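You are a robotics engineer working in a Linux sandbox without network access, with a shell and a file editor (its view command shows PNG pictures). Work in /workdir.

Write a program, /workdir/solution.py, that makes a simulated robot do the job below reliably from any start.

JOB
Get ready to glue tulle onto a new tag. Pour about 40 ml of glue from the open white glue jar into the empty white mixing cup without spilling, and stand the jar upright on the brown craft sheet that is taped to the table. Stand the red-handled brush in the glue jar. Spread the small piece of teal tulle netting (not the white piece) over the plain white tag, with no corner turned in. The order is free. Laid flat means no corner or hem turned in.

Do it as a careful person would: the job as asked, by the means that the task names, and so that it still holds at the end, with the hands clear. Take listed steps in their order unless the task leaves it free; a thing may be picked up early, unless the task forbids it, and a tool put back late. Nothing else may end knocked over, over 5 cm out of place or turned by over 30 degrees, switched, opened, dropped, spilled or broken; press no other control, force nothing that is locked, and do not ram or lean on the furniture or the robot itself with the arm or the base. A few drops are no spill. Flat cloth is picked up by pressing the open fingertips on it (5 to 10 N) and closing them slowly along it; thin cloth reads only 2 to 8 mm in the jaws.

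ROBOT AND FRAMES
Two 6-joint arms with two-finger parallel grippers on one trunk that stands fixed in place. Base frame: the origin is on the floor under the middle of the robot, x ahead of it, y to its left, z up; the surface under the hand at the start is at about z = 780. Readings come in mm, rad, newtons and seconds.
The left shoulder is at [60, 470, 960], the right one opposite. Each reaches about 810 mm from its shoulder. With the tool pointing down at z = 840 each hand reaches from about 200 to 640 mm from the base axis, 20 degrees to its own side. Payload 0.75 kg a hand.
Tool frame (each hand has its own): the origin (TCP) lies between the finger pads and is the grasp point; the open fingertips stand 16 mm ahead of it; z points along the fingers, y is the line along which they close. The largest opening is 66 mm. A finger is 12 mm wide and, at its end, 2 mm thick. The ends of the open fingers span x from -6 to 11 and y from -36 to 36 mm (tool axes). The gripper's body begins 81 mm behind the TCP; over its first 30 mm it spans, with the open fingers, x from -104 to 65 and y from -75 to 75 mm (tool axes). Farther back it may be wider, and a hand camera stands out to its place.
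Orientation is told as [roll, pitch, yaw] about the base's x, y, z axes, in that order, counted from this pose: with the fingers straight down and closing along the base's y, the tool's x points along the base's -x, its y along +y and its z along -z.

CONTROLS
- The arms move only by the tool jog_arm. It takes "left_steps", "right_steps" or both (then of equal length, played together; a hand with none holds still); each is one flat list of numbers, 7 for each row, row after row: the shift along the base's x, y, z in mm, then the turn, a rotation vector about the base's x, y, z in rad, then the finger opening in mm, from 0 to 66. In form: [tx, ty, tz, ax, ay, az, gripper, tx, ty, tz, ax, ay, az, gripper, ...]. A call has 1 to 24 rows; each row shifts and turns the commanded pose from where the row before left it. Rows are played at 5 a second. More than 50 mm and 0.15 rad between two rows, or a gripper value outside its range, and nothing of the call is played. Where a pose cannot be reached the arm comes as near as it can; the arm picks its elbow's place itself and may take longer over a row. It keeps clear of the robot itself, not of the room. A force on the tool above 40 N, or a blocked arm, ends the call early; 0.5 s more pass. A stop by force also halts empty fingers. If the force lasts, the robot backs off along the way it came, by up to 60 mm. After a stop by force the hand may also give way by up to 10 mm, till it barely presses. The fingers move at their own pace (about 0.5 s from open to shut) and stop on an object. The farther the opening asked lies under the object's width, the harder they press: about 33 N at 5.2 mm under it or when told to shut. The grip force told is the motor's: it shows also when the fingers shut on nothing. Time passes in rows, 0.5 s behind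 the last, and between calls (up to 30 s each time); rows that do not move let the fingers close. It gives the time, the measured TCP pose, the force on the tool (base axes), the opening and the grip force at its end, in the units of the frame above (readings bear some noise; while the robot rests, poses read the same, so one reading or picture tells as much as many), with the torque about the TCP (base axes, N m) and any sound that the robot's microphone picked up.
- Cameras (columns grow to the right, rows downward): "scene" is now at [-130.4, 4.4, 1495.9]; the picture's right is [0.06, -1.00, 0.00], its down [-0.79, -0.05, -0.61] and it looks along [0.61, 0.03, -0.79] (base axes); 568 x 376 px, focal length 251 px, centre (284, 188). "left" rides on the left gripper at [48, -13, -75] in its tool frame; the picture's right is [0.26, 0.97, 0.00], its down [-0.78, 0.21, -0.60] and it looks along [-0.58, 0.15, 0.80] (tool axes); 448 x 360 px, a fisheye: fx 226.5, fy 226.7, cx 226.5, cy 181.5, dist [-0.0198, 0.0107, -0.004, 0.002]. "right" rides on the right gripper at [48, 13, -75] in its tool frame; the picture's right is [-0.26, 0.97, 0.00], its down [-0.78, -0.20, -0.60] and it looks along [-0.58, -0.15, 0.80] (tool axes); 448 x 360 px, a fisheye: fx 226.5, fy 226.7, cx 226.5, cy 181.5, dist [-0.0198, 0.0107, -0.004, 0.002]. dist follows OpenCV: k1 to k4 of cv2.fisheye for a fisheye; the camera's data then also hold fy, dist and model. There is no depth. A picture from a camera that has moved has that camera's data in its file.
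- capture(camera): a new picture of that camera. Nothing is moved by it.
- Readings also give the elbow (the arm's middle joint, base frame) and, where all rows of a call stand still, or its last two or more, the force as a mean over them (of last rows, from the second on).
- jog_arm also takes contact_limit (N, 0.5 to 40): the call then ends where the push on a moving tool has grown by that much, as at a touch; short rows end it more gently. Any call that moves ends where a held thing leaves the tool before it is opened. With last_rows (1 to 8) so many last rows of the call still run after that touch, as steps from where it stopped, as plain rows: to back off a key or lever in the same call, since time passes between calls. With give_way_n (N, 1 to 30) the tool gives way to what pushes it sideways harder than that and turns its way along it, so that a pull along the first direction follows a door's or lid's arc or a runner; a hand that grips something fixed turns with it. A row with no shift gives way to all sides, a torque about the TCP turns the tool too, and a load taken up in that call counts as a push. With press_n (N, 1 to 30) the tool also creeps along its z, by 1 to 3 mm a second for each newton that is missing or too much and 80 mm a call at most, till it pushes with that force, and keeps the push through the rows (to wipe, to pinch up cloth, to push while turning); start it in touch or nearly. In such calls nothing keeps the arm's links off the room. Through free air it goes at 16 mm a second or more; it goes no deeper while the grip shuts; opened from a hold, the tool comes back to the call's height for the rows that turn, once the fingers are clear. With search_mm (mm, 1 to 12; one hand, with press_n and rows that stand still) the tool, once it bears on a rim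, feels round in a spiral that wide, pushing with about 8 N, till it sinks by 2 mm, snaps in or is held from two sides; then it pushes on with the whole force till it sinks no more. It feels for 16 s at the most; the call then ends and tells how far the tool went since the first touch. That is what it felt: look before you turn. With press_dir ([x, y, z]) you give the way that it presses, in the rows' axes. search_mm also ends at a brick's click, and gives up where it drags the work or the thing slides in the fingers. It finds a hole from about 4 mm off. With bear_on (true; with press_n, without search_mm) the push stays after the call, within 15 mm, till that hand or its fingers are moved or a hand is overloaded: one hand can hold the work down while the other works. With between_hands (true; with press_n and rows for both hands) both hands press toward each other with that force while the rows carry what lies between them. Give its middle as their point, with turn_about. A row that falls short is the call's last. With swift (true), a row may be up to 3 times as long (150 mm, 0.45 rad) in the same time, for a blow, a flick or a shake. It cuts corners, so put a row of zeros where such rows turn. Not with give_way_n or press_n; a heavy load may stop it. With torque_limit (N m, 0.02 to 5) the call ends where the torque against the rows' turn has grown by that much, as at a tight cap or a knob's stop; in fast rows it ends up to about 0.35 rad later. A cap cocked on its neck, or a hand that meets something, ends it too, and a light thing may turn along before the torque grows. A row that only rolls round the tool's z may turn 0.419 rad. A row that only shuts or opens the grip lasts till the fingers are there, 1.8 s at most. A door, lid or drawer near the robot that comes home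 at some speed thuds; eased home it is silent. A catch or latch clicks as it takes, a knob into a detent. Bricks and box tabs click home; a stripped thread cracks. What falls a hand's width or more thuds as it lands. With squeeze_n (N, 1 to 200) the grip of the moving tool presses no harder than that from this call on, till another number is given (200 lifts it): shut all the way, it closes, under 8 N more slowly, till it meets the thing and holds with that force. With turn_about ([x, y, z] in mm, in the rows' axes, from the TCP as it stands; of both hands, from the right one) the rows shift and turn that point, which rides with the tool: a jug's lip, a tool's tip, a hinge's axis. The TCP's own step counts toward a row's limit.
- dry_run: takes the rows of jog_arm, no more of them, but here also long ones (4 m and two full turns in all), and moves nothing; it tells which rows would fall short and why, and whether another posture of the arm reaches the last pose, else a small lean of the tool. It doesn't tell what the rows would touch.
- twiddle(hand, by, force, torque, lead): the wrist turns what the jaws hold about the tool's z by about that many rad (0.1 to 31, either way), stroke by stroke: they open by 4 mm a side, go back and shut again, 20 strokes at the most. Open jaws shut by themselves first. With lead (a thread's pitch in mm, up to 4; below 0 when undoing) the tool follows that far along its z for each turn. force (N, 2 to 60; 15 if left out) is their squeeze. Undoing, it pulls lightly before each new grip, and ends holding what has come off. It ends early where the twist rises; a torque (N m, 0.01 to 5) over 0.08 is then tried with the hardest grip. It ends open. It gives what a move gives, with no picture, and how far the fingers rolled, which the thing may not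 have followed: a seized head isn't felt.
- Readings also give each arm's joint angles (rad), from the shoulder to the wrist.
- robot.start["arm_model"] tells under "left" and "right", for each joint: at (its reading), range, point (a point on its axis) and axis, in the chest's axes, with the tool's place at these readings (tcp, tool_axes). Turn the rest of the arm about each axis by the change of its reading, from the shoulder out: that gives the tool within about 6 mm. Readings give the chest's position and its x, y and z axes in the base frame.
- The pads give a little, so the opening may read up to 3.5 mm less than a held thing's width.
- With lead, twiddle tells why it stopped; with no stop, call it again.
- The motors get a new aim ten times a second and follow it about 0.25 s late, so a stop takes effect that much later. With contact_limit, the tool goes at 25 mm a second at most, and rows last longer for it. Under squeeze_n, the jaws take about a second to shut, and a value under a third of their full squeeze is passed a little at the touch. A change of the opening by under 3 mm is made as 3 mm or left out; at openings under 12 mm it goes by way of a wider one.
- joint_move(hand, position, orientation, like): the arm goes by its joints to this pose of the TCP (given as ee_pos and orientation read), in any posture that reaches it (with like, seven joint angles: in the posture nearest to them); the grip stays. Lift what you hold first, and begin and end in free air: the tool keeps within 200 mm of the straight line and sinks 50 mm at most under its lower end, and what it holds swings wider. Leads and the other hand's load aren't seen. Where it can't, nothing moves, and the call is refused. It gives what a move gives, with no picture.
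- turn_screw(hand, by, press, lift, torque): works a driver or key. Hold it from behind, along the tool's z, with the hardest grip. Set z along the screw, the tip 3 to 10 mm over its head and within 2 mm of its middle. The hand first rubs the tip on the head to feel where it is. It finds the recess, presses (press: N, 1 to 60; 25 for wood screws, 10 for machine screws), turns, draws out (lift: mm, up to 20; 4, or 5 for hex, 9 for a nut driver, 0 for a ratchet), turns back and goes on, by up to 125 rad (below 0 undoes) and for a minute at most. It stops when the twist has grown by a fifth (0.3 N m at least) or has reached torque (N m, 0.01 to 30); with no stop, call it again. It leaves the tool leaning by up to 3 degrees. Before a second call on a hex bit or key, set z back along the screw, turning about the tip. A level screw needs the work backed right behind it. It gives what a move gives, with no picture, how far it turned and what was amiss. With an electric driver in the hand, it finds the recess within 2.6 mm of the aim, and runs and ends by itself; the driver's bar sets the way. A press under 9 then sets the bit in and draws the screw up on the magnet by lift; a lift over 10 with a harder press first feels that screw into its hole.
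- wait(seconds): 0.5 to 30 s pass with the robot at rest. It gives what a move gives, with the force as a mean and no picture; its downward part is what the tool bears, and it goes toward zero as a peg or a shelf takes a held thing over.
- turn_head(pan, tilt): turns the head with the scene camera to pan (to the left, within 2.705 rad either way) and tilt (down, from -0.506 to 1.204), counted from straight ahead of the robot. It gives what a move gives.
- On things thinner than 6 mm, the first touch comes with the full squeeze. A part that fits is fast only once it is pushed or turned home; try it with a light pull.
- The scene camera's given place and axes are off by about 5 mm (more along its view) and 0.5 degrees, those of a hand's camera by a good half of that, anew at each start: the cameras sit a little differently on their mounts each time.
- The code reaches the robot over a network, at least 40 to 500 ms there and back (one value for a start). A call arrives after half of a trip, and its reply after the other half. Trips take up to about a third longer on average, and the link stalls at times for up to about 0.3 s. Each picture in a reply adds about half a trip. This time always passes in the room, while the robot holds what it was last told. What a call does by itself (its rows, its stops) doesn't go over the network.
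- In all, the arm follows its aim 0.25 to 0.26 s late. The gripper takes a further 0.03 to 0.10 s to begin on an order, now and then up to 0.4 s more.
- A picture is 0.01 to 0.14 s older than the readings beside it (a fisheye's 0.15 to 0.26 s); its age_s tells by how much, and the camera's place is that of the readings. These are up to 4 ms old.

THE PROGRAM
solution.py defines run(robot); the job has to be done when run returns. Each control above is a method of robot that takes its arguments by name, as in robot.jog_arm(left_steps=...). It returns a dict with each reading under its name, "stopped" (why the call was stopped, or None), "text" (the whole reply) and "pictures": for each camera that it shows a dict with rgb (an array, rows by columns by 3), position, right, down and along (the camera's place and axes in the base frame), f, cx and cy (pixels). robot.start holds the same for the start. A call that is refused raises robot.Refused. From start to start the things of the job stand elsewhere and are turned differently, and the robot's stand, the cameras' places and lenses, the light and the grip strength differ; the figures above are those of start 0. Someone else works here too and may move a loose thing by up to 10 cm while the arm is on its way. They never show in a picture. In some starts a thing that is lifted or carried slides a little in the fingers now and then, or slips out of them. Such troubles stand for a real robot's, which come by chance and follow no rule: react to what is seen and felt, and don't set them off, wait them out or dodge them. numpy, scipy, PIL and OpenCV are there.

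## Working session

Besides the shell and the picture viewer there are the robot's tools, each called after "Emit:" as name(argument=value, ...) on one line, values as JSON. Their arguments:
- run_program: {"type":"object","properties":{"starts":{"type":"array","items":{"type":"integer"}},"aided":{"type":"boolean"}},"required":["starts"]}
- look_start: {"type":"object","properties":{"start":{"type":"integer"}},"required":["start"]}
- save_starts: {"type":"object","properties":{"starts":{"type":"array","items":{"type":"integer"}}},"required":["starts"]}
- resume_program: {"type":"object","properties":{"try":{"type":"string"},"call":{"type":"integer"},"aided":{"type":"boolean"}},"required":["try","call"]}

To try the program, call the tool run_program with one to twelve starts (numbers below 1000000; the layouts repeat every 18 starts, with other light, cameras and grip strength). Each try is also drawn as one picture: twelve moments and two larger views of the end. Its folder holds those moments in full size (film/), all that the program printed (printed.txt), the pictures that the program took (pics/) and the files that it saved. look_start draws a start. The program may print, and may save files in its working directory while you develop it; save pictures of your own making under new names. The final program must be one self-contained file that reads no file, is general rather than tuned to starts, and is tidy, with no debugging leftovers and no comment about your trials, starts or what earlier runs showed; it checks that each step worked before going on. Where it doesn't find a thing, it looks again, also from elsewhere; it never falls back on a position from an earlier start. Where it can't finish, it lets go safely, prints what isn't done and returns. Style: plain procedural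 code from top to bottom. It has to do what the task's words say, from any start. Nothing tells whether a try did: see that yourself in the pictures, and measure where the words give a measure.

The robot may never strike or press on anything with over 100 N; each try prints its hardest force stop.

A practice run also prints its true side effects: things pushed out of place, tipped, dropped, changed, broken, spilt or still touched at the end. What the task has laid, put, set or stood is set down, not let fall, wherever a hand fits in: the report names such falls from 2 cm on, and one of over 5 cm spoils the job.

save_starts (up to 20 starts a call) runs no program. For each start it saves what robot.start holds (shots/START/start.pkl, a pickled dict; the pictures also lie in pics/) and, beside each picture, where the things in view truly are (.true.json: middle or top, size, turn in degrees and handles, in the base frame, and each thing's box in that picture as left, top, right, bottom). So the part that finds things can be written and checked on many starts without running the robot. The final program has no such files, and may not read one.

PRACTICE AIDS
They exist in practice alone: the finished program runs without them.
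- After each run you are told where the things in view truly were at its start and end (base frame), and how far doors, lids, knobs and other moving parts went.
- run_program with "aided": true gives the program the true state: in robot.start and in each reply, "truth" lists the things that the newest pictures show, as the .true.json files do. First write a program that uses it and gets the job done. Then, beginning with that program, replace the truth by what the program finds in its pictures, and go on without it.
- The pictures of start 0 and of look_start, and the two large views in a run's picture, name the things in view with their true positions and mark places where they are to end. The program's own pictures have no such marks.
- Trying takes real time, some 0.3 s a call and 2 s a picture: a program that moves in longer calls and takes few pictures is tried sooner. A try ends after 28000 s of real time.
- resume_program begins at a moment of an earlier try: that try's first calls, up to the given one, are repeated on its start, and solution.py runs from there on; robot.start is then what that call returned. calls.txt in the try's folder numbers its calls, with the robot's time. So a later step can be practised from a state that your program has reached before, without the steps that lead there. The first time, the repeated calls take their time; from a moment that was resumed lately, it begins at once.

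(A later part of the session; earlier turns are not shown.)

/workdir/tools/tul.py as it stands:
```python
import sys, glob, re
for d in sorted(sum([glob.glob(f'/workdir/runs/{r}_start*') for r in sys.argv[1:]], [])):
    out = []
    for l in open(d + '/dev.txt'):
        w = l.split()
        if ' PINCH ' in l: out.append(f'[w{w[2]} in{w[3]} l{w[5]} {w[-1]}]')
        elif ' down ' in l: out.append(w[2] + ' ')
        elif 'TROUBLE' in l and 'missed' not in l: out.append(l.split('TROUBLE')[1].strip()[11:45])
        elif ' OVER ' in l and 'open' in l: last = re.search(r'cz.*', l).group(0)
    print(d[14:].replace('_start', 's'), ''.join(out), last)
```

Emit:
run_program(starts=[103419,81205,70494,112,118,121,1007,1013,1019,1020,1023,1025], aided=true)

```text
start 103419: the program ran to its end; ended at 126 s after 66 calls; force stops 0; side effects: none; picture: runs/035_start103419/film.png
truly, at the start (base frame, mm): glue jar middle [499.0, 396.0, 822.0], turned -91.0 degrees; mixing cup middle [348.0, 353.0, 805.0], turned -27.0 degrees; craft sheet top [740.0, 70.0, 780.0], turned -90.0 degrees; glue brush middle [338.0, -55.0, 785.0], turned -90.0 degrees; tulle piece middle [490.0, -51.0, 783.0], its own corners [[450.0, -20.0, 780.0], [461.0, -92.0, 781.0], [530.0, -84.0, 781.0], [518.0, -9.0, 782.0]], 99% lying open; white chipboard tag top [455.0, 140.0, 781.0], turned -141.0 degrees; white chipboard tag middle [455.0, 140.0, 781.0], turned -141.0 degrees
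truly, at the end (base frame, mm): glue jar middle [499.0, 396.0, 822.0], turned -91.0 degrees; mixing cup middle [348.0, 353.0, 805.0], turned -27.0 degrees; craft sheet top [740.0, 70.0, 780.0], turned -90.0 degrees; glue brush middle [338.0, -55.0, 785.0], turned -90.0 degrees; tulle piece middle [458.0, 135.0, 785.0], its own corners [[411.0, 151.0, 787.0], [443.0, 88.0, 782.0], [506.0, 116.0, 783.0], [471.0, 184.0, 786.0]], 99% lying open; white chipboard tag top [455.0, 140.0, 781.0], turned -141.0 degrees; white chipboard tag middle [455.0, 140.0, 781.0], turned -141.0 degrees; tulle piece middle [688.0, 291.0, 783.0], its own corners [[625.0, 336.0, 781.0], [628.0, 238.0, 781.0], [750.0, 238.0, 781.0], [747.0, 345.0, 782.0]], 92% lying open; decorated tag middle [735.0, 49.0, 792.0], turned -87.0 degrees; brown chipboard tag middle [650.0, 430.0, 781.0], turned -87.0 degrees; paper towel middle [689.0, -199.0, 782.0], its own corners [[661.0, -116.0, 782.0], [611.0, -238.0, 781.0], [717.0, -282.0, 780.0], [768.0, -160.0, 781.0]], 100% lying open; glue jar lid middle [827.0, -75.0, 787.0], turned -90.0 degrees; heat tool middle [647.0, -479.0, 805.0], turned -65.0 degrees
truly, parts that move: heat tool switch slides from 0 (shut) to 10 (open) mm: 0 at the start, 0 to 0 on the way, 0 at the end

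start 81205: the program ran to its end; ended at 68 s after 38 calls; force stops 0; side effects: none; picture: runs/035_start81205/film.png
truly, at the start (base frame, mm): glue jar middle [437.0, 342.0, 822.0], turned 111.0 degrees; mixing cup middle [314.0, 261.0, 805.0], turned -131.0 degrees; craft sheet top [690.0, 70.0, 780.0], turned -90.0 degrees; glue brush middle [288.0, -55.0, 785.0], turned -90.0 degrees; tulle piece middle [440.0, -51.0, 783.0], its own corners [[400.0, -20.0, 780.0], [411.0, -92.0, 781.0], [480.0, -84.0, 781.0], [468.0, -9.0, 782.0]], 99% lying open; white chipboard tag top [464.0, 196.0, 782.0], turned -22.0 degrees; heat tool switch middle [602.0, -490.0, 834.0], slid to 0.0 (shut 0.0, open 10.0); heat tool middle [597.0, -479.0, 805.0], turned -65.0 degrees; white chipboard tag middle [464.0, 196.0, 781.0], turned -22.0 degrees; brown chipboard tag middle [600.0, 430.0, 781.0], turned -87.0 degrees; sponge middle [715.0, -480.0, 796.0]; tulle piece middle [638.0, 291.0, 783.0], its own corners [[575.0, 336.0, 781.0], [578.0, 239.0, 781.0], [700.0, 238.0, 781.0], [697.0, 345.0, 782.0]], 92% lying open; paper towel middle [639.0, -199.0, 782.0], its own corners [[611.0, -116.0, 782.0], [561.0, -238.0, 781.0], [668.0, -282.0, 780.0], [718.0, -160.0, 781.0]], 100% lying open; grey chipboard tag middle [600.0, 630.0, 781.0], turned -88.0 degrees
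truly, at the end (base frame, mm): glue jar middle [437.0, 342.0, 822.0], turned 111.0 degrees; mixing cup middle [314.0, 261.0, 805.0], turned -131.0 degrees; craft sheet top [690.0, 70.0, 780.0], turned -90.0 degrees; glue brush middle [288.0, -55.0, 785.0], turned -90.0 degrees; tulle piece middle [463.0, 190.0, 785.0], its own corners [[430.0, 229.0, 783.0], [426.0, 158.0, 782.0], [495.0, 149.0, 783.0], [500.0, 226.0, 785.0]], 99% lying open; white chipboard tag top [464.0, 196.0, 782.0], turned -22.0 degrees; white chipboard tag middle [464.0, 196.0, 781.0], turned -22.0 degrees; tulle piece middle [638.0, 291.0, 783.0], its own corners [[575.0, 336.0, 781.0], [578.0, 239.0, 781.0], [700.0, 238.0, 781.0], [697.0, 345.0, 782.0]], 92% lying open; decorated tag middle [685.0, 49.0, 792.0], turned -87.0 degrees; brown chipboard tag middle [600.0, 430.0, 781.0], turned -87.0 degrees; dream stamp middle [750.0, 435.0, 793.0], turned -84.0 degrees; heat tool middle [597.0, -479.0, 805.0], turned -65.0 degrees; glue jar lid middle [777.0, -75.0, 787.0], turned -90.0 degrees; thanks stamp middle [740.0, 525.0, 793.0], turned -93.0 degrees; paper towel middle [639.0, -199.0, 782.0], its own corners [[611.0, -116.0, 782.0], [561.0, -238.0, 781.0], [668.0, -282.0, 780.0], [718.0, -160.0, 781.0]], 100% lying open
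truly, parts that move: heat tool switch slides from 0 (shut) to 10 (open) mm: 0 at the start, 0 to 0 on the way, 0 at the end

start 70494: the program ran to its end; ended at 69 s after 38 calls; force stops 0; side effects: none; picture: runs/035_start70494/film.png
truly, at the start (base frame, mm): glue jar middle [405.0, 181.0, 822.0], turned -79.0 degrees; mixing cup middle [359.0, 297.0, 805.0], turned 107.0 degrees; craft sheet top [690.0, 70.0, 780.0], turned -90.0 degrees; glue brush middle [288.0, -55.0, 785.0], turned -90.0 degrees; tulle piece middle [440.0, -51.0, 783.0], its own corners [[400.0, -20.0, 780.0], [411.0, -92.0, 781.0], [480.0, -84.0, 781.0], [468.0, -9.0, 782.0]], 99% lying open; white chipboard tag top [377.0, 74.0, 781.0], turned -86.0 degrees; white chipboard tag middle [377.0, 74.0, 781.0], turned -86.0 degrees; brown chipboard tag middle [600.0, 430.0, 781.0], turned -87.0 degrees; tulle piece middle [638.0, 291.0, 783.0], its own corners [[575.0, 336.0, 781.0], [578.0, 238.0, 781.0], [700.0, 238.0, 781.0], [697.0, 345.0, 782.0]], 92% lying open
truly, at the end (base frame, mm): glue jar middle [405.0, 181.0, 822.0], turned -79.0 degrees; mixing cup middle [359.0, 297.0, 805.0], turned 107.0 degrees; glue brush middle [288.0, -55.0, 785.0], turned -90.0 degrees; tulle piece middle [377.0, 70.0, 785.0], its own corners [[332.0, 91.0, 782.0], [357.0, 24.0, 781.0], [423.0, 46.0, 783.0], [393.0, 117.0, 788.0]], 98% lying open; white chipboard tag top [377.0, 74.0, 781.0], turned -86.0 degrees; white chipboard tag middle [377.0, 74.0, 781.0], turned -86.0 degrees; decorated tag middle [685.0, 49.0, 792.0], turned -87.0 degrees; tulle piece middle [638.0, 291.0, 783.0], its own corners [[575.0, 336.0, 781.0], [578.0, 238.0, 781.0], [700.0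, 238.0, 781.0], [697.0, 345.0, 782.0]], 92% lying open; paper towel middle [639.0, -199.0, 782.0], its own corners [[611.0, -116.0, 782.0], [561.0, -238.0, 781.0], [667.0, -282.0, 780.0], [718.0, -160.0, 781.0]], 100% lying open; heat tool middle [597.0, -479.0, 805.0], turned -65.0 degrees; brown chipboard tag middle [600.0, 430.0, 781.0], turned -87.0 degrees; glue jar lid middle [777.0, -75.0, 787.0], turned -90.0 degrees

start 112: the program ran to its end; ended at 157 s after 85 calls; force stops 0; side effects: none; picture: runs/035_start112/film.png
truly, at the start (base frame, mm): glue jar middle [504.0, 298.0, 822.0], turned 94.0 degrees; mixing cup middle [361.0, 402.0, 805.0], turned -118.0 degrees; craft sheet top [740.0, 70.0, 780.0], turned -90.0 degrees; glue brush middle [338.0, -55.0, 785.0], turned -90.0 degrees; tulle piece middle [490.0, -51.0, 783.0], its own corners [[450.0, -20.0, 780.0], [461.0, -92.0, 781.0], [530.0, -84.0, 781.0], [518.0, -9.0, 782.0]], 99% lying open; white chipboard tag top [472.0, 180.0, 781.0], turned 93.0 degrees; heat tool middle [647.0, -479.0, 805.0], turned -65.0 degrees; sponge middle [765.0, -480.0, 796.0]
truly, at the end (base frame, mm): glue jar middle [504.0, 298.0, 822.0], turned 94.0 degrees; mixing cup middle [361.0, 402.0, 805.0], turned -118.0 degrees; craft sheet top [740.0, 70.0, 780.0], turned -90.0 degrees; glue brush middle [338.0, -55.0, 785.0], turned -90.0 degrees; tulle piece middle [469.0, 177.0, 784.0], its own corners [[431.0, 212.0, 781.0], [435.0, 140.0, 782.0], [505.0, 140.0, 783.0], [501.0, 217.0, 786.0]], 99% lying open; white chipboard tag top [472.0, 180.0, 781.0], turned 93.0 degrees; white chipboard tag middle [472.0, 180.0, 781.0], turned 93.0 degrees; tulle piece middle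 [688.0, 291.0, 783.0], its own corners [[625.0, 336.0, 781.0], [628.0, 239.0, 781.0], [750.0, 238.0, 781.0], [747.0, 345.0, 782.0]], 92% lying open; decorated tag middle [735.0, 49.0, 792.0], turned -87.0 degrees; brown chipboard tag middle [650.0, 430.0, 781.0], turned -87.0 degrees; dream stamp middle [800.0, 435.0, 793.0], turned -84.0 degrees; heat tool middle [647.0, -479.0, 805.0], turned -65.0 degrees
Not done: the tulle lies on the tag, but it isn't fully open.

start 118: the program ran to its end; ended at 73 s after 38 calls; force stops 0; side effects: none; picture: runs/035_start118/film.png
truly, at the start (base frame, mm): glue jar middle [419.0, 249.0, 822.0], turned 84.0 degrees; mixing cup middle [309.0, 356.0, 805.0], turned -153.0 degrees; craft sheet top [690.0, 70.0, 780.0], turned -90.0 degrees; glue brush middle [288.0, -55.0, 785.0], turned -90.0 degrees; tulle piece middle [440.0, -51.0, 783.0], its own corners [[400.0, -20.0, 780.0], [411.0, -92.0, 781.0], [480.0, -84.0, 781.0], [468.0, -9.0, 782.0]], 99% lying open; white chipboard tag top [433.0, 109.0, 781.0], turned 47.0 degrees; white chipboard tag middle [433.0, 109.0, 781.0], turned 47.0 degrees
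truly, at the end (base frame, mm): glue jar middle [419.0, 249.0, 822.0], turned 84.0 degrees; mixing cup middle [309.0, 356.0, 805.0], turned -153.0 degrees; craft sheet top [690.0, 70.0, 780.0], turned -90.0 degrees; glue brush middle [288.0, -55.0, 785.0], turned -90.0 degrees; tulle piece middle [432.0, 109.0, 784.0], its own corners [[415.0, 157.0, 783.0], [385.0, 92.0, 781.0], [447.0, 59.0, 783.0], [478.0, 130.0, 785.0]], 100% lying open; white chipboard tag top [433.0, 109.0, 781.0], turned 47.0 degrees; white chipboard tag middle [433.0, 109.0, 781.0], turned 47.0 degrees; decorated tag middle [685.0, 49.0, 792.0], turned -87.0 degrees; tulle piece middle [638.0, 291.0, 783.0], its own corners [[575.0, 336.0, 781.0], [578.0, 239.0, 781.0], [700.0, 238.0, 781.0], [697.0, 345.0, 782.0]], 92% lying open; brown chipboard tag middle [600.0, 430.0, 781.0], turned -87.0 degrees; paper towel middle [639.0, -199.0, 782.0], its own corners [[611.0, -116.0, 782.0], [561.0, -238.0, 781.0], [668.0, -282.0, 780.0], [718.0, -160.0, 781.0]], 100% lying open; glue jar lid middle [777.0, -75.0, 787.0], turned -90.0 degrees; heat tool middle [597.0, -479.0, 805.0], turned -65.0 degrees

start 121: the program ran to its end; ended at 70 s after 43 calls; force stops 0; side effects: none; picture: runs/035_start121/film.png
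truly, at the start (base frame, mm): glue jar middle [421.0, 244.0, 822.0], turned -7.0 degrees; mixing cup middle [284.0, 288.0, 805.0], turned 35.0 degrees; craft sheet top [690.0, 70.0, 780.0], turned -90.0 degrees; glue brush middle [288.0, -55.0, 785.0], turned -90.0 degrees; tulle piece middle [440.0, -51.0, 783.0], its own corners [[400.0, -20.0, 780.0], [411.0, -92.0, 781.0], [480.0, -84.0, 781.0], [468.0, -9.0, 782.0]], 99% lying open; white chipboard tag top [343.0, 151.0, 781.0], turned 95.0 degrees; white chipboard tag middle [343.0, 151.0, 781.0], turned 95.0 degrees
truly, at the end (base frame, mm): glue jar middle [421.0, 244.0, 822.0], turned -7.0 degrees; mixing cup middle [284.0, 288.0, 805.0], turned 35.0 degrees; craft sheet top [690.0, 70.0, 780.0], turned -90.0 degrees; glue brush middle [288.0, -55.0, 785.0], turned -90.0 degrees; tulle piece middle [343.0, 148.0, 784.0], its own corners [[303.0, 171.0, 782.0], [323.0, 102.0, 781.0], [389.0, 124.0, 783.0], [360.0, 195.0, 785.0]], 98% lying open; white chipboard tag top [343.0, 151.0, 781.0], turned 95.0 degrees; white chipboard tag middle [343.0, 151.0, 781.0], turned 95.0 degrees; tulle piece middle [638.0, 291.0, 783.0], its own corners [[575.0, 336.0, 781.0], [578.0, 238.0, 781.0], [700.0, 238.0, 781.0], [697.0, 345.0, 782.0]], 92% lying open; decorated tag middle [685.0, 49.0, 792.0], turned -87.0 degrees; brown chipboard tag middle [600.0, 430.0, 781.0], turned -87.0 degrees; heat tool middle [597.0, -479.0, 805.0], turned -65.0 degrees

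start 1007: the program ran to its end; ended at 69 s after 49 calls; force stops 0; side effects: none; picture: runs/035_start1007/film.png
truly, at the start (base frame, mm): glue jar middle [511.0, 201.0, 822.0], turned -153.0 degrees; mixing cup middle [330.0, 199.0, 805.0], turned 33.0 degrees; craft sheet top [740.0, 70.0, 780.0], turned -90.0 degrees; glue brush middle [338.0, -55.0, 785.0], turned -90.0 degrees; tulle piece middle [490.0, -51.0, 783.0], its own corners [[450.0, -20.0, 780.0], [461.0, -92.0, 781.0], [530.0, -84.0, 781.0], [518.0, -9.0, 782.0]], 99% lying open; white chipboard tag top [488.0, 69.0, 781.0], turned -179.0 degrees; white chipboard tag middle [488.0, 69.0, 781.0], turned -179.0 degrees
truly, at the end (base frame, mm): glue jar middle [511.0, 201.0, 822.0], turned -153.0 degrees; mixing cup middle [330.0, 199.0, 805.0], turned 33.0 degrees; craft sheet top [740.0, 70.0, 780.0], turned -90.0 degrees; glue brush middle [338.0, -55.0, 785.0], turned -90.0 degrees; tulle piece middle [490.0, 66.0, 784.0], its own corners [[449.0, 94.0, 783.0], [462.0, 24.0, 782.0], [531.0, 34.0, 782.0], [516.0, 109.0, 788.0]], 98% lying open; white chipboard tag top [488.0, 69.0, 781.0], turned -179.0 degrees; white chipboard tag middle [488.0, 69.0, 781.0], turned -179.0 degrees; decorated tag middle [735.0, 49.0, 792.0], turned -87.0 degrees; tulle piece middle [688.0, 291.0, 783.0], its own corners [[625.0, 336.0, 781.0], [628.0, 238.0, 781.0], [750.0, 238.0, 781.0], [747.0, 345.0, 782.0]], 92% lying open; paper towel middle [689.0, -199.0, 782.0], its own corners [[661.0, -116.0, 782.0], [611.0, -238.0, 781.0], [717.0, -282.0, 780.0], [768.0, -160.0, 781.0]], 100% lying open; glue jar lid middle [827.0, -75.0, 787.0], turned -90.0 degrees; brown chipboard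 tag middle [650.0, 430.0, 781.0], turned -87.0 degrees; heat tool middle [647.0, -479.0, 805.0], turned -65.0 degrees

start 1013: the program ran to its end; ended at 71 s after 41 calls; force stops 0; side effects: none; picture: runs/035_start1013/film.png
truly, at the start (base frame, mm): glue jar middle [394.0, 213.0, 822.0], turned -102.0 degrees; mixing cup middle [351.0, 367.0, 805.0], turned 166.0 degrees; craft sheet top [740.0, 120.0, 780.0], turned -90.0 degrees; glue brush middle [338.0, -5.0, 785.0], turned -90.0 degrees; tulle piece middle [490.0, -1.0, 783.0], its own corners [[450.0, 30.0, 780.0], [461.0, -42.0, 781.0], [530.0, -34.0, 781.0], [518.0, 41.0, 782.0]], 99% lying open; white chipboard tag top [345.0, 95.0, 781.0], turned 15.0 degrees; white chipboard tag middle [345.0, 95.0, 781.0], turned 15.0 degrees
truly, at the end (base frame, mm): glue jar middle [394.0, 213.0, 822.0], turned -102.0 degrees; mixing cup middle [351.0, 367.0, 805.0], turned 166.0 degrees; craft sheet top [740.0, 120.0, 780.0], turned -90.0 degrees; glue brush middle [338.0, -5.0, 785.0], turned -90.0 degrees; tulle piece middle [346.0, 94.0, 785.0], its own corners [[310.0, 58.0, 784.0], [383.0, 60.0, 782.0], [383.0, 130.0, 783.0], [307.0, 123.0, 790.0]], 99% lying open; white chipboard tag top [345.0, 95.0, 781.0], turned 15.0 degrees; white chipboard tag middle [345.0, 95.0, 781.0], turned 15.0 degrees; decorated tag middle [736.0, 99.0, 792.0], turned -87.0 degrees; paper towel middle [689.0, -149.0, 782.0], its own corners [[661.0, -66.0, 782.0], [611.0, -188.0, 781.0], [717.0, -232.0, 780.0], [768.0, -110.0, 781.0]], 100% lying open; tulle piece middle [688.0, 341.0, 783.0], its own corners [[625.0, 386.0, 781.0], [628.0, 288.0, 781.0], [750.0, 288.0, 781.0],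 [747.0, 395.0, 782.0]], 92% lying open; heat tool middle [647.0, -429.0, 805.0], turned -65.0 degrees

start 1019: the program ran to its end; ended at 106 s after 58 calls; force stops 0; side effects: none; picture: runs/035_start1019/film.png
truly, at the start (base frame, mm): glue jar middle [423.0, 470.0, 822.0], turned 128.0 degrees; mixing cup middle [271.0, 485.0, 805.0], turned -111.0 degrees; craft sheet top [690.0, -30.0, 780.0], turned -90.0 degrees; glue brush middle [288.0, -155.0, 785.0], turned -90.0 degrees; tulle piece middle [440.0, -151.0, 783.0], its own corners [[400.0, -120.0, 780.0], [411.0, -192.0, 781.0], [480.0, -184.0, 781.0], [468.0, -109.0, 782.0]], 99% lying open; white chipboard tag top [352.0, 313.0, 781.0], turned 139.0 degrees; heat tool middle [597.0, -579.0, 805.0], turned -65.0 degrees; white chipboard tag middle [352.0, 313.0, 781.0], turned 139.0 degrees; paper towel middle [639.0, -299.0, 782.0], its own corners [[611.0, -216.0, 782.0], [561.0, -338.0, 781.0], [668.0, -382.0, 780.0], [718.0, -260.0, 781.0]], 100% lying open; sponge middle [715.0, -580.0, 796.0]
truly, at the end (base frame, mm): glue jar middle [423.0, 470.0, 822.0], turned 128.0 degrees; mixing cup middle [271.0, 485.0, 805.0], turned -111.0 degrees; craft sheet top [690.0, -30.0, 780.0], turned -90.0 degrees; glue brush middle [288.0, -155.0, 785.0], turned -90.0 degrees; tulle piece middle [355.0, 307.0, 785.0], its own corners [[335.0, 354.0, 786.0], [310.0, 286.0, 782.0], [375.0, 259.0, 782.0], [399.0, 332.0, 785.0]], 100% lying open; white chipboard tag top [352.0, 313.0, 781.0], turned 139.0 degrees; white chipboard tag middle [352.0, 313.0, 781.0], turned 139.0 degrees; brown chipboard tag middle [600.0, 330.0, 781.0], turned -87.0 degrees; tulle piece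 middle [638.0, 191.0, 783.0], its own corners [[575.0, 236.0, 781.0], [578.0, 139.0, 781.0], [700.0, 138.0, 781.0], [697.0, 245.0, 782.0]], 92% lying open; grey chipboard tag middle [600.0, 530.0, 781.0], turned -88.0 degrees; dream stamp middle [750.0, 335.0, 793.0], turned -84.0 degrees; thanks stamp middle [740.0, 425.0, 793.0], turned -93.0 degrees; heat tool middle [597.0, -579.0, 805.0], turned -65.0 degrees
truly, parts that move: embosser lever turns from -28 (shut) to 0 (open) degrees: -28 at the start, -28 to -28 on the way, -28 at the end

start 1020: the program ran to its end; ended at 123 s after 103 calls; force stops 0; side effects: none; picture: runs/035_start1020/film.png
truly, at the start (base frame, mm): glue jar middle [388.0, 258.0, 822.0], turned 92.0 degrees; mixing cup middle [357.0, 429.0, 805.0], turned 167.0 degrees; craft sheet top [690.0, -30.0, 780.0], turned -90.0 degrees; glue brush middle [288.0, -155.0, 785.0], turned -90.0 degrees; tulle piece middle [440.0, -151.0, 783.0], its own corners [[400.0, -120.0, 780.0], [411.0, -192.0, 781.0], [480.0, -184.0, 781.0], [468.0, -109.0, 782.0]], 99% lying open; white chipboard tag top [353.0, 127.0, 781.0], turned -144.0 degrees; white chipboard tag middle [353.0, 127.0, 781.0], turned -144.0 degrees; brown chipboard tag middle [600.0, 330.0, 781.0], turned -87.0 degrees; tulle piece middle [638.0, 191.0, 783.0], its own corners [[575.0, 236.0, 781.0], [578.0, 139.0, 781.0], [700.0, 138.0, 781.0], [697.0, 245.0, 782.0]], 92% lying open
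truly, at the end (base frame, mm): glue jar middle [388.0, 258.0, 822.0], turned 92.0 degrees; mixing cup middle [357.0, 429.0, 805.0], turned 167.0 degrees; craft sheet top [690.0, -30.0, 780.0], turned -90.0 degrees; glue brush middle [288.0, -155.0, 785.0], turned -90.0 degrees; tulle piece middle [355.0, 123.0, 784.0], its own corners [[307.0, 140.0, 782.0], [339.0, 75.0, 782.0], [403.0, 103.0, 782.0], [369.0, 172.0, 785.0]], 99% lying open; white chipboard tag top [353.0, 127.0, 781.0], turned -144.0 degrees; white chipboard tag middle [353.0, 127.0, 781.0], turned -144.0 degrees; tulle piece middle [638.0, 191.0, 783.0], its own corners [[575.0, 236.0, 781.0], [578.0, 139.0, 781.0], [700.0, 138.0, 781.0], [697.0, 245.0, 782.0]], 92% lying open; brown chipboard tag middle [600.0, 330.0, 781.0], turned -87.0 degrees; decorated tag middle [685.0, -51.0, 792.0], turned -87.0 degrees; heat tool middle [597.0, -579.0, 805.0], turned -65.0 degrees
truly, parts that move: embosser lever turns from -28 (shut) to 0 (open) degrees: -28 at the start, -28 to -28 on the way, -28 at the end

start 1023: the program ran to its end; ended at 102 s after 51 calls; force stops 0; side effects: none; picture: runs/035_start1023/film.png
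truly, at the start (base frame, mm): glue jar middle [443.0, 182.0, 822.0], turned -88.0 degrees; mixing cup middle [287.0, 153.0, 805.0], turned 162.0 degrees; craft sheet top [690.0, 70.0, 780.0], turned -90.0 degrees; glue brush middle [288.0, -55.0, 785.0], turned -90.0 degrees; tulle piece middle [440.0, -51.0, 783.0], its own corners [[400.0, -20.0, 780.0], [411.0, -92.0, 781.0], [480.0, -84.0, 781.0], [468.0, -9.0, 782.0]], 99% lying open; white chipboard tag top [450.0, 74.0, 782.0], turned 105.0 degrees; white chipboard tag middle [450.0, 74.0, 781.0], turned 105.0 degrees
truly, at the end (base frame, mm): glue jar middle [443.0, 182.0, 822.0], turned -88.0 degrees; mixing cup middle [287.0, 153.0, 805.0], turned 162.0 degrees; glue brush middle [288.0, -55.0, 785.0], turned -90.0 degrees; tulle piece middle [453.0, 74.0, 784.0], its own corners [[404.0, 85.0, 783.0], [441.0, 25.0, 782.0], [502.0, 59.0, 783.0], [461.0, 124.0, 785.0]], 99% lying open; white chipboard tag top [450.0, 74.0, 782.0], turned 105.0 degrees; white chipboard tag middle [450.0, 74.0, 781.0], turned 105.0 degrees; decorated tag middle [685.0, 49.0, 792.0], turned -87.0 degrees; tulle piece middle [638.0, 291.0, 783.0], its own corners [[575.0, 336.0, 781.0], [578.0, 238.0, 781.0], [700.0, 238.0, 781.0], [697.0, 345.0, 782.0]], 92% lying open; paper towel middle [639.0, -199.0, 782.0], its own corners [[611.0, -116.0, 782.0], [561.0, -238.0, 781.0], [667.0, -282.0, 780.0], [718.0, -160.0, 781.0]], 100% lying open; glue jar lid middle [777.0, -75.0, 787.0], turned -90.0 degrees; heat tool middle [597.0, -479.0, 805.0], turned -65.0 degrees

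start 1025: the program ran to its end; ended at 65 s after 35 calls; force stops 0; side effects: none; picture: runs/035_start1025/film.png
truly, at the start (base frame, mm): glue jar middle [511.0, 201.0, 822.0], turned -153.0 degrees; mixing cup middle [330.0, 199.0, 805.0], turned 33.0 degrees; craft sheet top [740.0, 70.0, 780.0], turned -90.0 degrees; glue brush middle [338.0, -55.0, 785.0], turned -90.0 degrees; tulle piece middle [490.0, -51.0, 783.0], its own corners [[450.0, -20.0, 780.0], [461.0, -92.0, 781.0], [530.0, -84.0, 781.0], [518.0, -9.0, 782.0]], 99% lying open; white chipboard tag top [488.0, 69.0, 781.0], turned -179.0 degrees; white chipboard tag middle [488.0, 69.0, 781.0], turned -179.0 degrees
truly, at the end (base frame, mm): glue jar middle [511.0, 201.0, 822.0], turned -153.0 degrees; mixing cup middle [330.0, 199.0, 805.0], turned 33.0 degrees; craft sheet top [740.0, 70.0, 780.0], turned -90.0 degrees; glue brush middle [338.0, -55.0, 785.0], turned -90.0 degrees; tulle piece middle [483.0, 70.0, 784.0], its own corners [[448.0, 107.0, 786.0], [447.0, 34.0, 782.0], [517.0, 31.0, 783.0], [514.0, 107.0, 791.0]], 96% lying open; white chipboard tag top [488.0, 69.0, 781.0], turned -179.0 degrees; white chipboard tag middle [488.0, 69.0, 781.0], turned -179.0 degrees; decorated tag middle [735.0, 49.0, 792.0], turned -87.0 degrees; tulle piece middle [688.0, 291.0, 783.0], its own corners [[625.0, 336.0, 781.0], [628.0, 238.0, 781.0], [750.0, 238.0, 781.0], [747.0, 345.0, 782.0]], 92% lying open; paper towel middle [689.0, -199.0, 782.0], its own corners [[661.0, -116.0, 782.0], [611.0, -238.0, 781.0], [717.0, -282.0, 780.0], [768.0, -160.0, 781.0]], 100% lying open; glue jar lid middle [827.0, -75.0, 787.0], turned -90.0 degrees; brown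 chipboard tag middle [650.0, 430.0, 781.0], turned -87.0 degrees; heat tool middle [647.0, -479.0, 805.0], turned -65.0 degrees
```

```bash
cd /workdir && python3 tools/tul.py 035
```

```text
035s1007 1.59 [w0.50 in6.9 l38.0 0.94] cz [3, 2, 2, 8] top 11.0 open 0.98 off[3.0 1.95]
035s1013 -1.22 [w0.90 in9.7 l14.0 0.91] cz [4, 2, 3, 10] top 11.0 open 0.99 off[-1.22 -0.71]
035s1019 -1.24 [w1.10 in9.7 l6.0 0.93] cz [6, 2, 2, 5] top 12.0 open 1.0 off[2.56 6.2]
035s1020 -1.34 [w0.00 in9.8 l12.0 0.98]-0.93 [w1.00 in10.1 l2.50 0.93] cz [2, 2, 2, 5] top 11.0 open 0.99 off[4.4 -0.73]
035s1023 -0.62 [w1.00 in9.1 l4.0 0.95] cz [3, 2, 3, 5] top 11.0 open 0.99 off[-2.90 0.78]
035s1025 0.21 [w0.70 in8.3 l34.0 0.95] cz [6, 2, 3, 11] top 11.0 open 0.96 off[-1.09 -5.0]
035s103419 -1.98 -2.01 1.80 [w1.10 in6.7 l0.00 0.97] cz [7, 2, 3, 6] top 12.0 open 0.99 off[5.8 -0.82]
035s112 -1.00 [w1.00 in9.5 l0.00 0.93] cz [1, 2, 3, 6] top 11.0 open 0.99 off[3.2 2.84]
035s118 -0.89 [w0.80 in9.4 l18.0 0.93] cz [3, 1, 3, 5] top 11.0 open 1.0 off[0.73 0.68]
035s121 -0.97 [w0.90 in9.5 l16.0 0.93] cz [2, 1, 3, 5] top 11.0 open 0.98 off[0.26 2.99]
035s70494 -0.48 [w0.80 in9.0 l16.0 0.93] cz [2, 1, 3, 8] top 11.0 open 0.98 off[-0.28 -4.0]
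035s81205 0.82 [w0.90 in7.7 l16.0 0.95] cz [3, 2, 3, 5] top 12.0 open 0.99 off[-5.9 -1.32]
```

```bash
cd /workdir; cat build.sh; ls src; wc -l src/*
```

```text
#!/bin/bash
# ./build.sh final -> clean solution.py ; ./build.sh [extra.py] -> with logging
cd /workdir
if [ "$1" = final ]; then cat src/[0-9]*.py | grep -v '# DEV$' > solution.py; else cat src/[0-9]*.py src/dev.py $1 > solution.py; fi
python3 -m py_compile solution.py
00_head.py
10_arm.py
20_cam.py
30_rings.py
35_flat.py
40_search.py
50_tulle.py
60_jar.py
70_brush.py
90_run.py
dev.py
   21 src/00_head.py
  266 src/10_arm.py
  121 src/20_cam.py
  174 src/30_rings.py
  140 src/35_flat.py
   76 src/40_search.py
  245 src/50_tulle.py
  158 src/60_jar.py
  179 src/70_brush.py
   44 src/90_run.py
   56 src/dev.py
 1480 total
```

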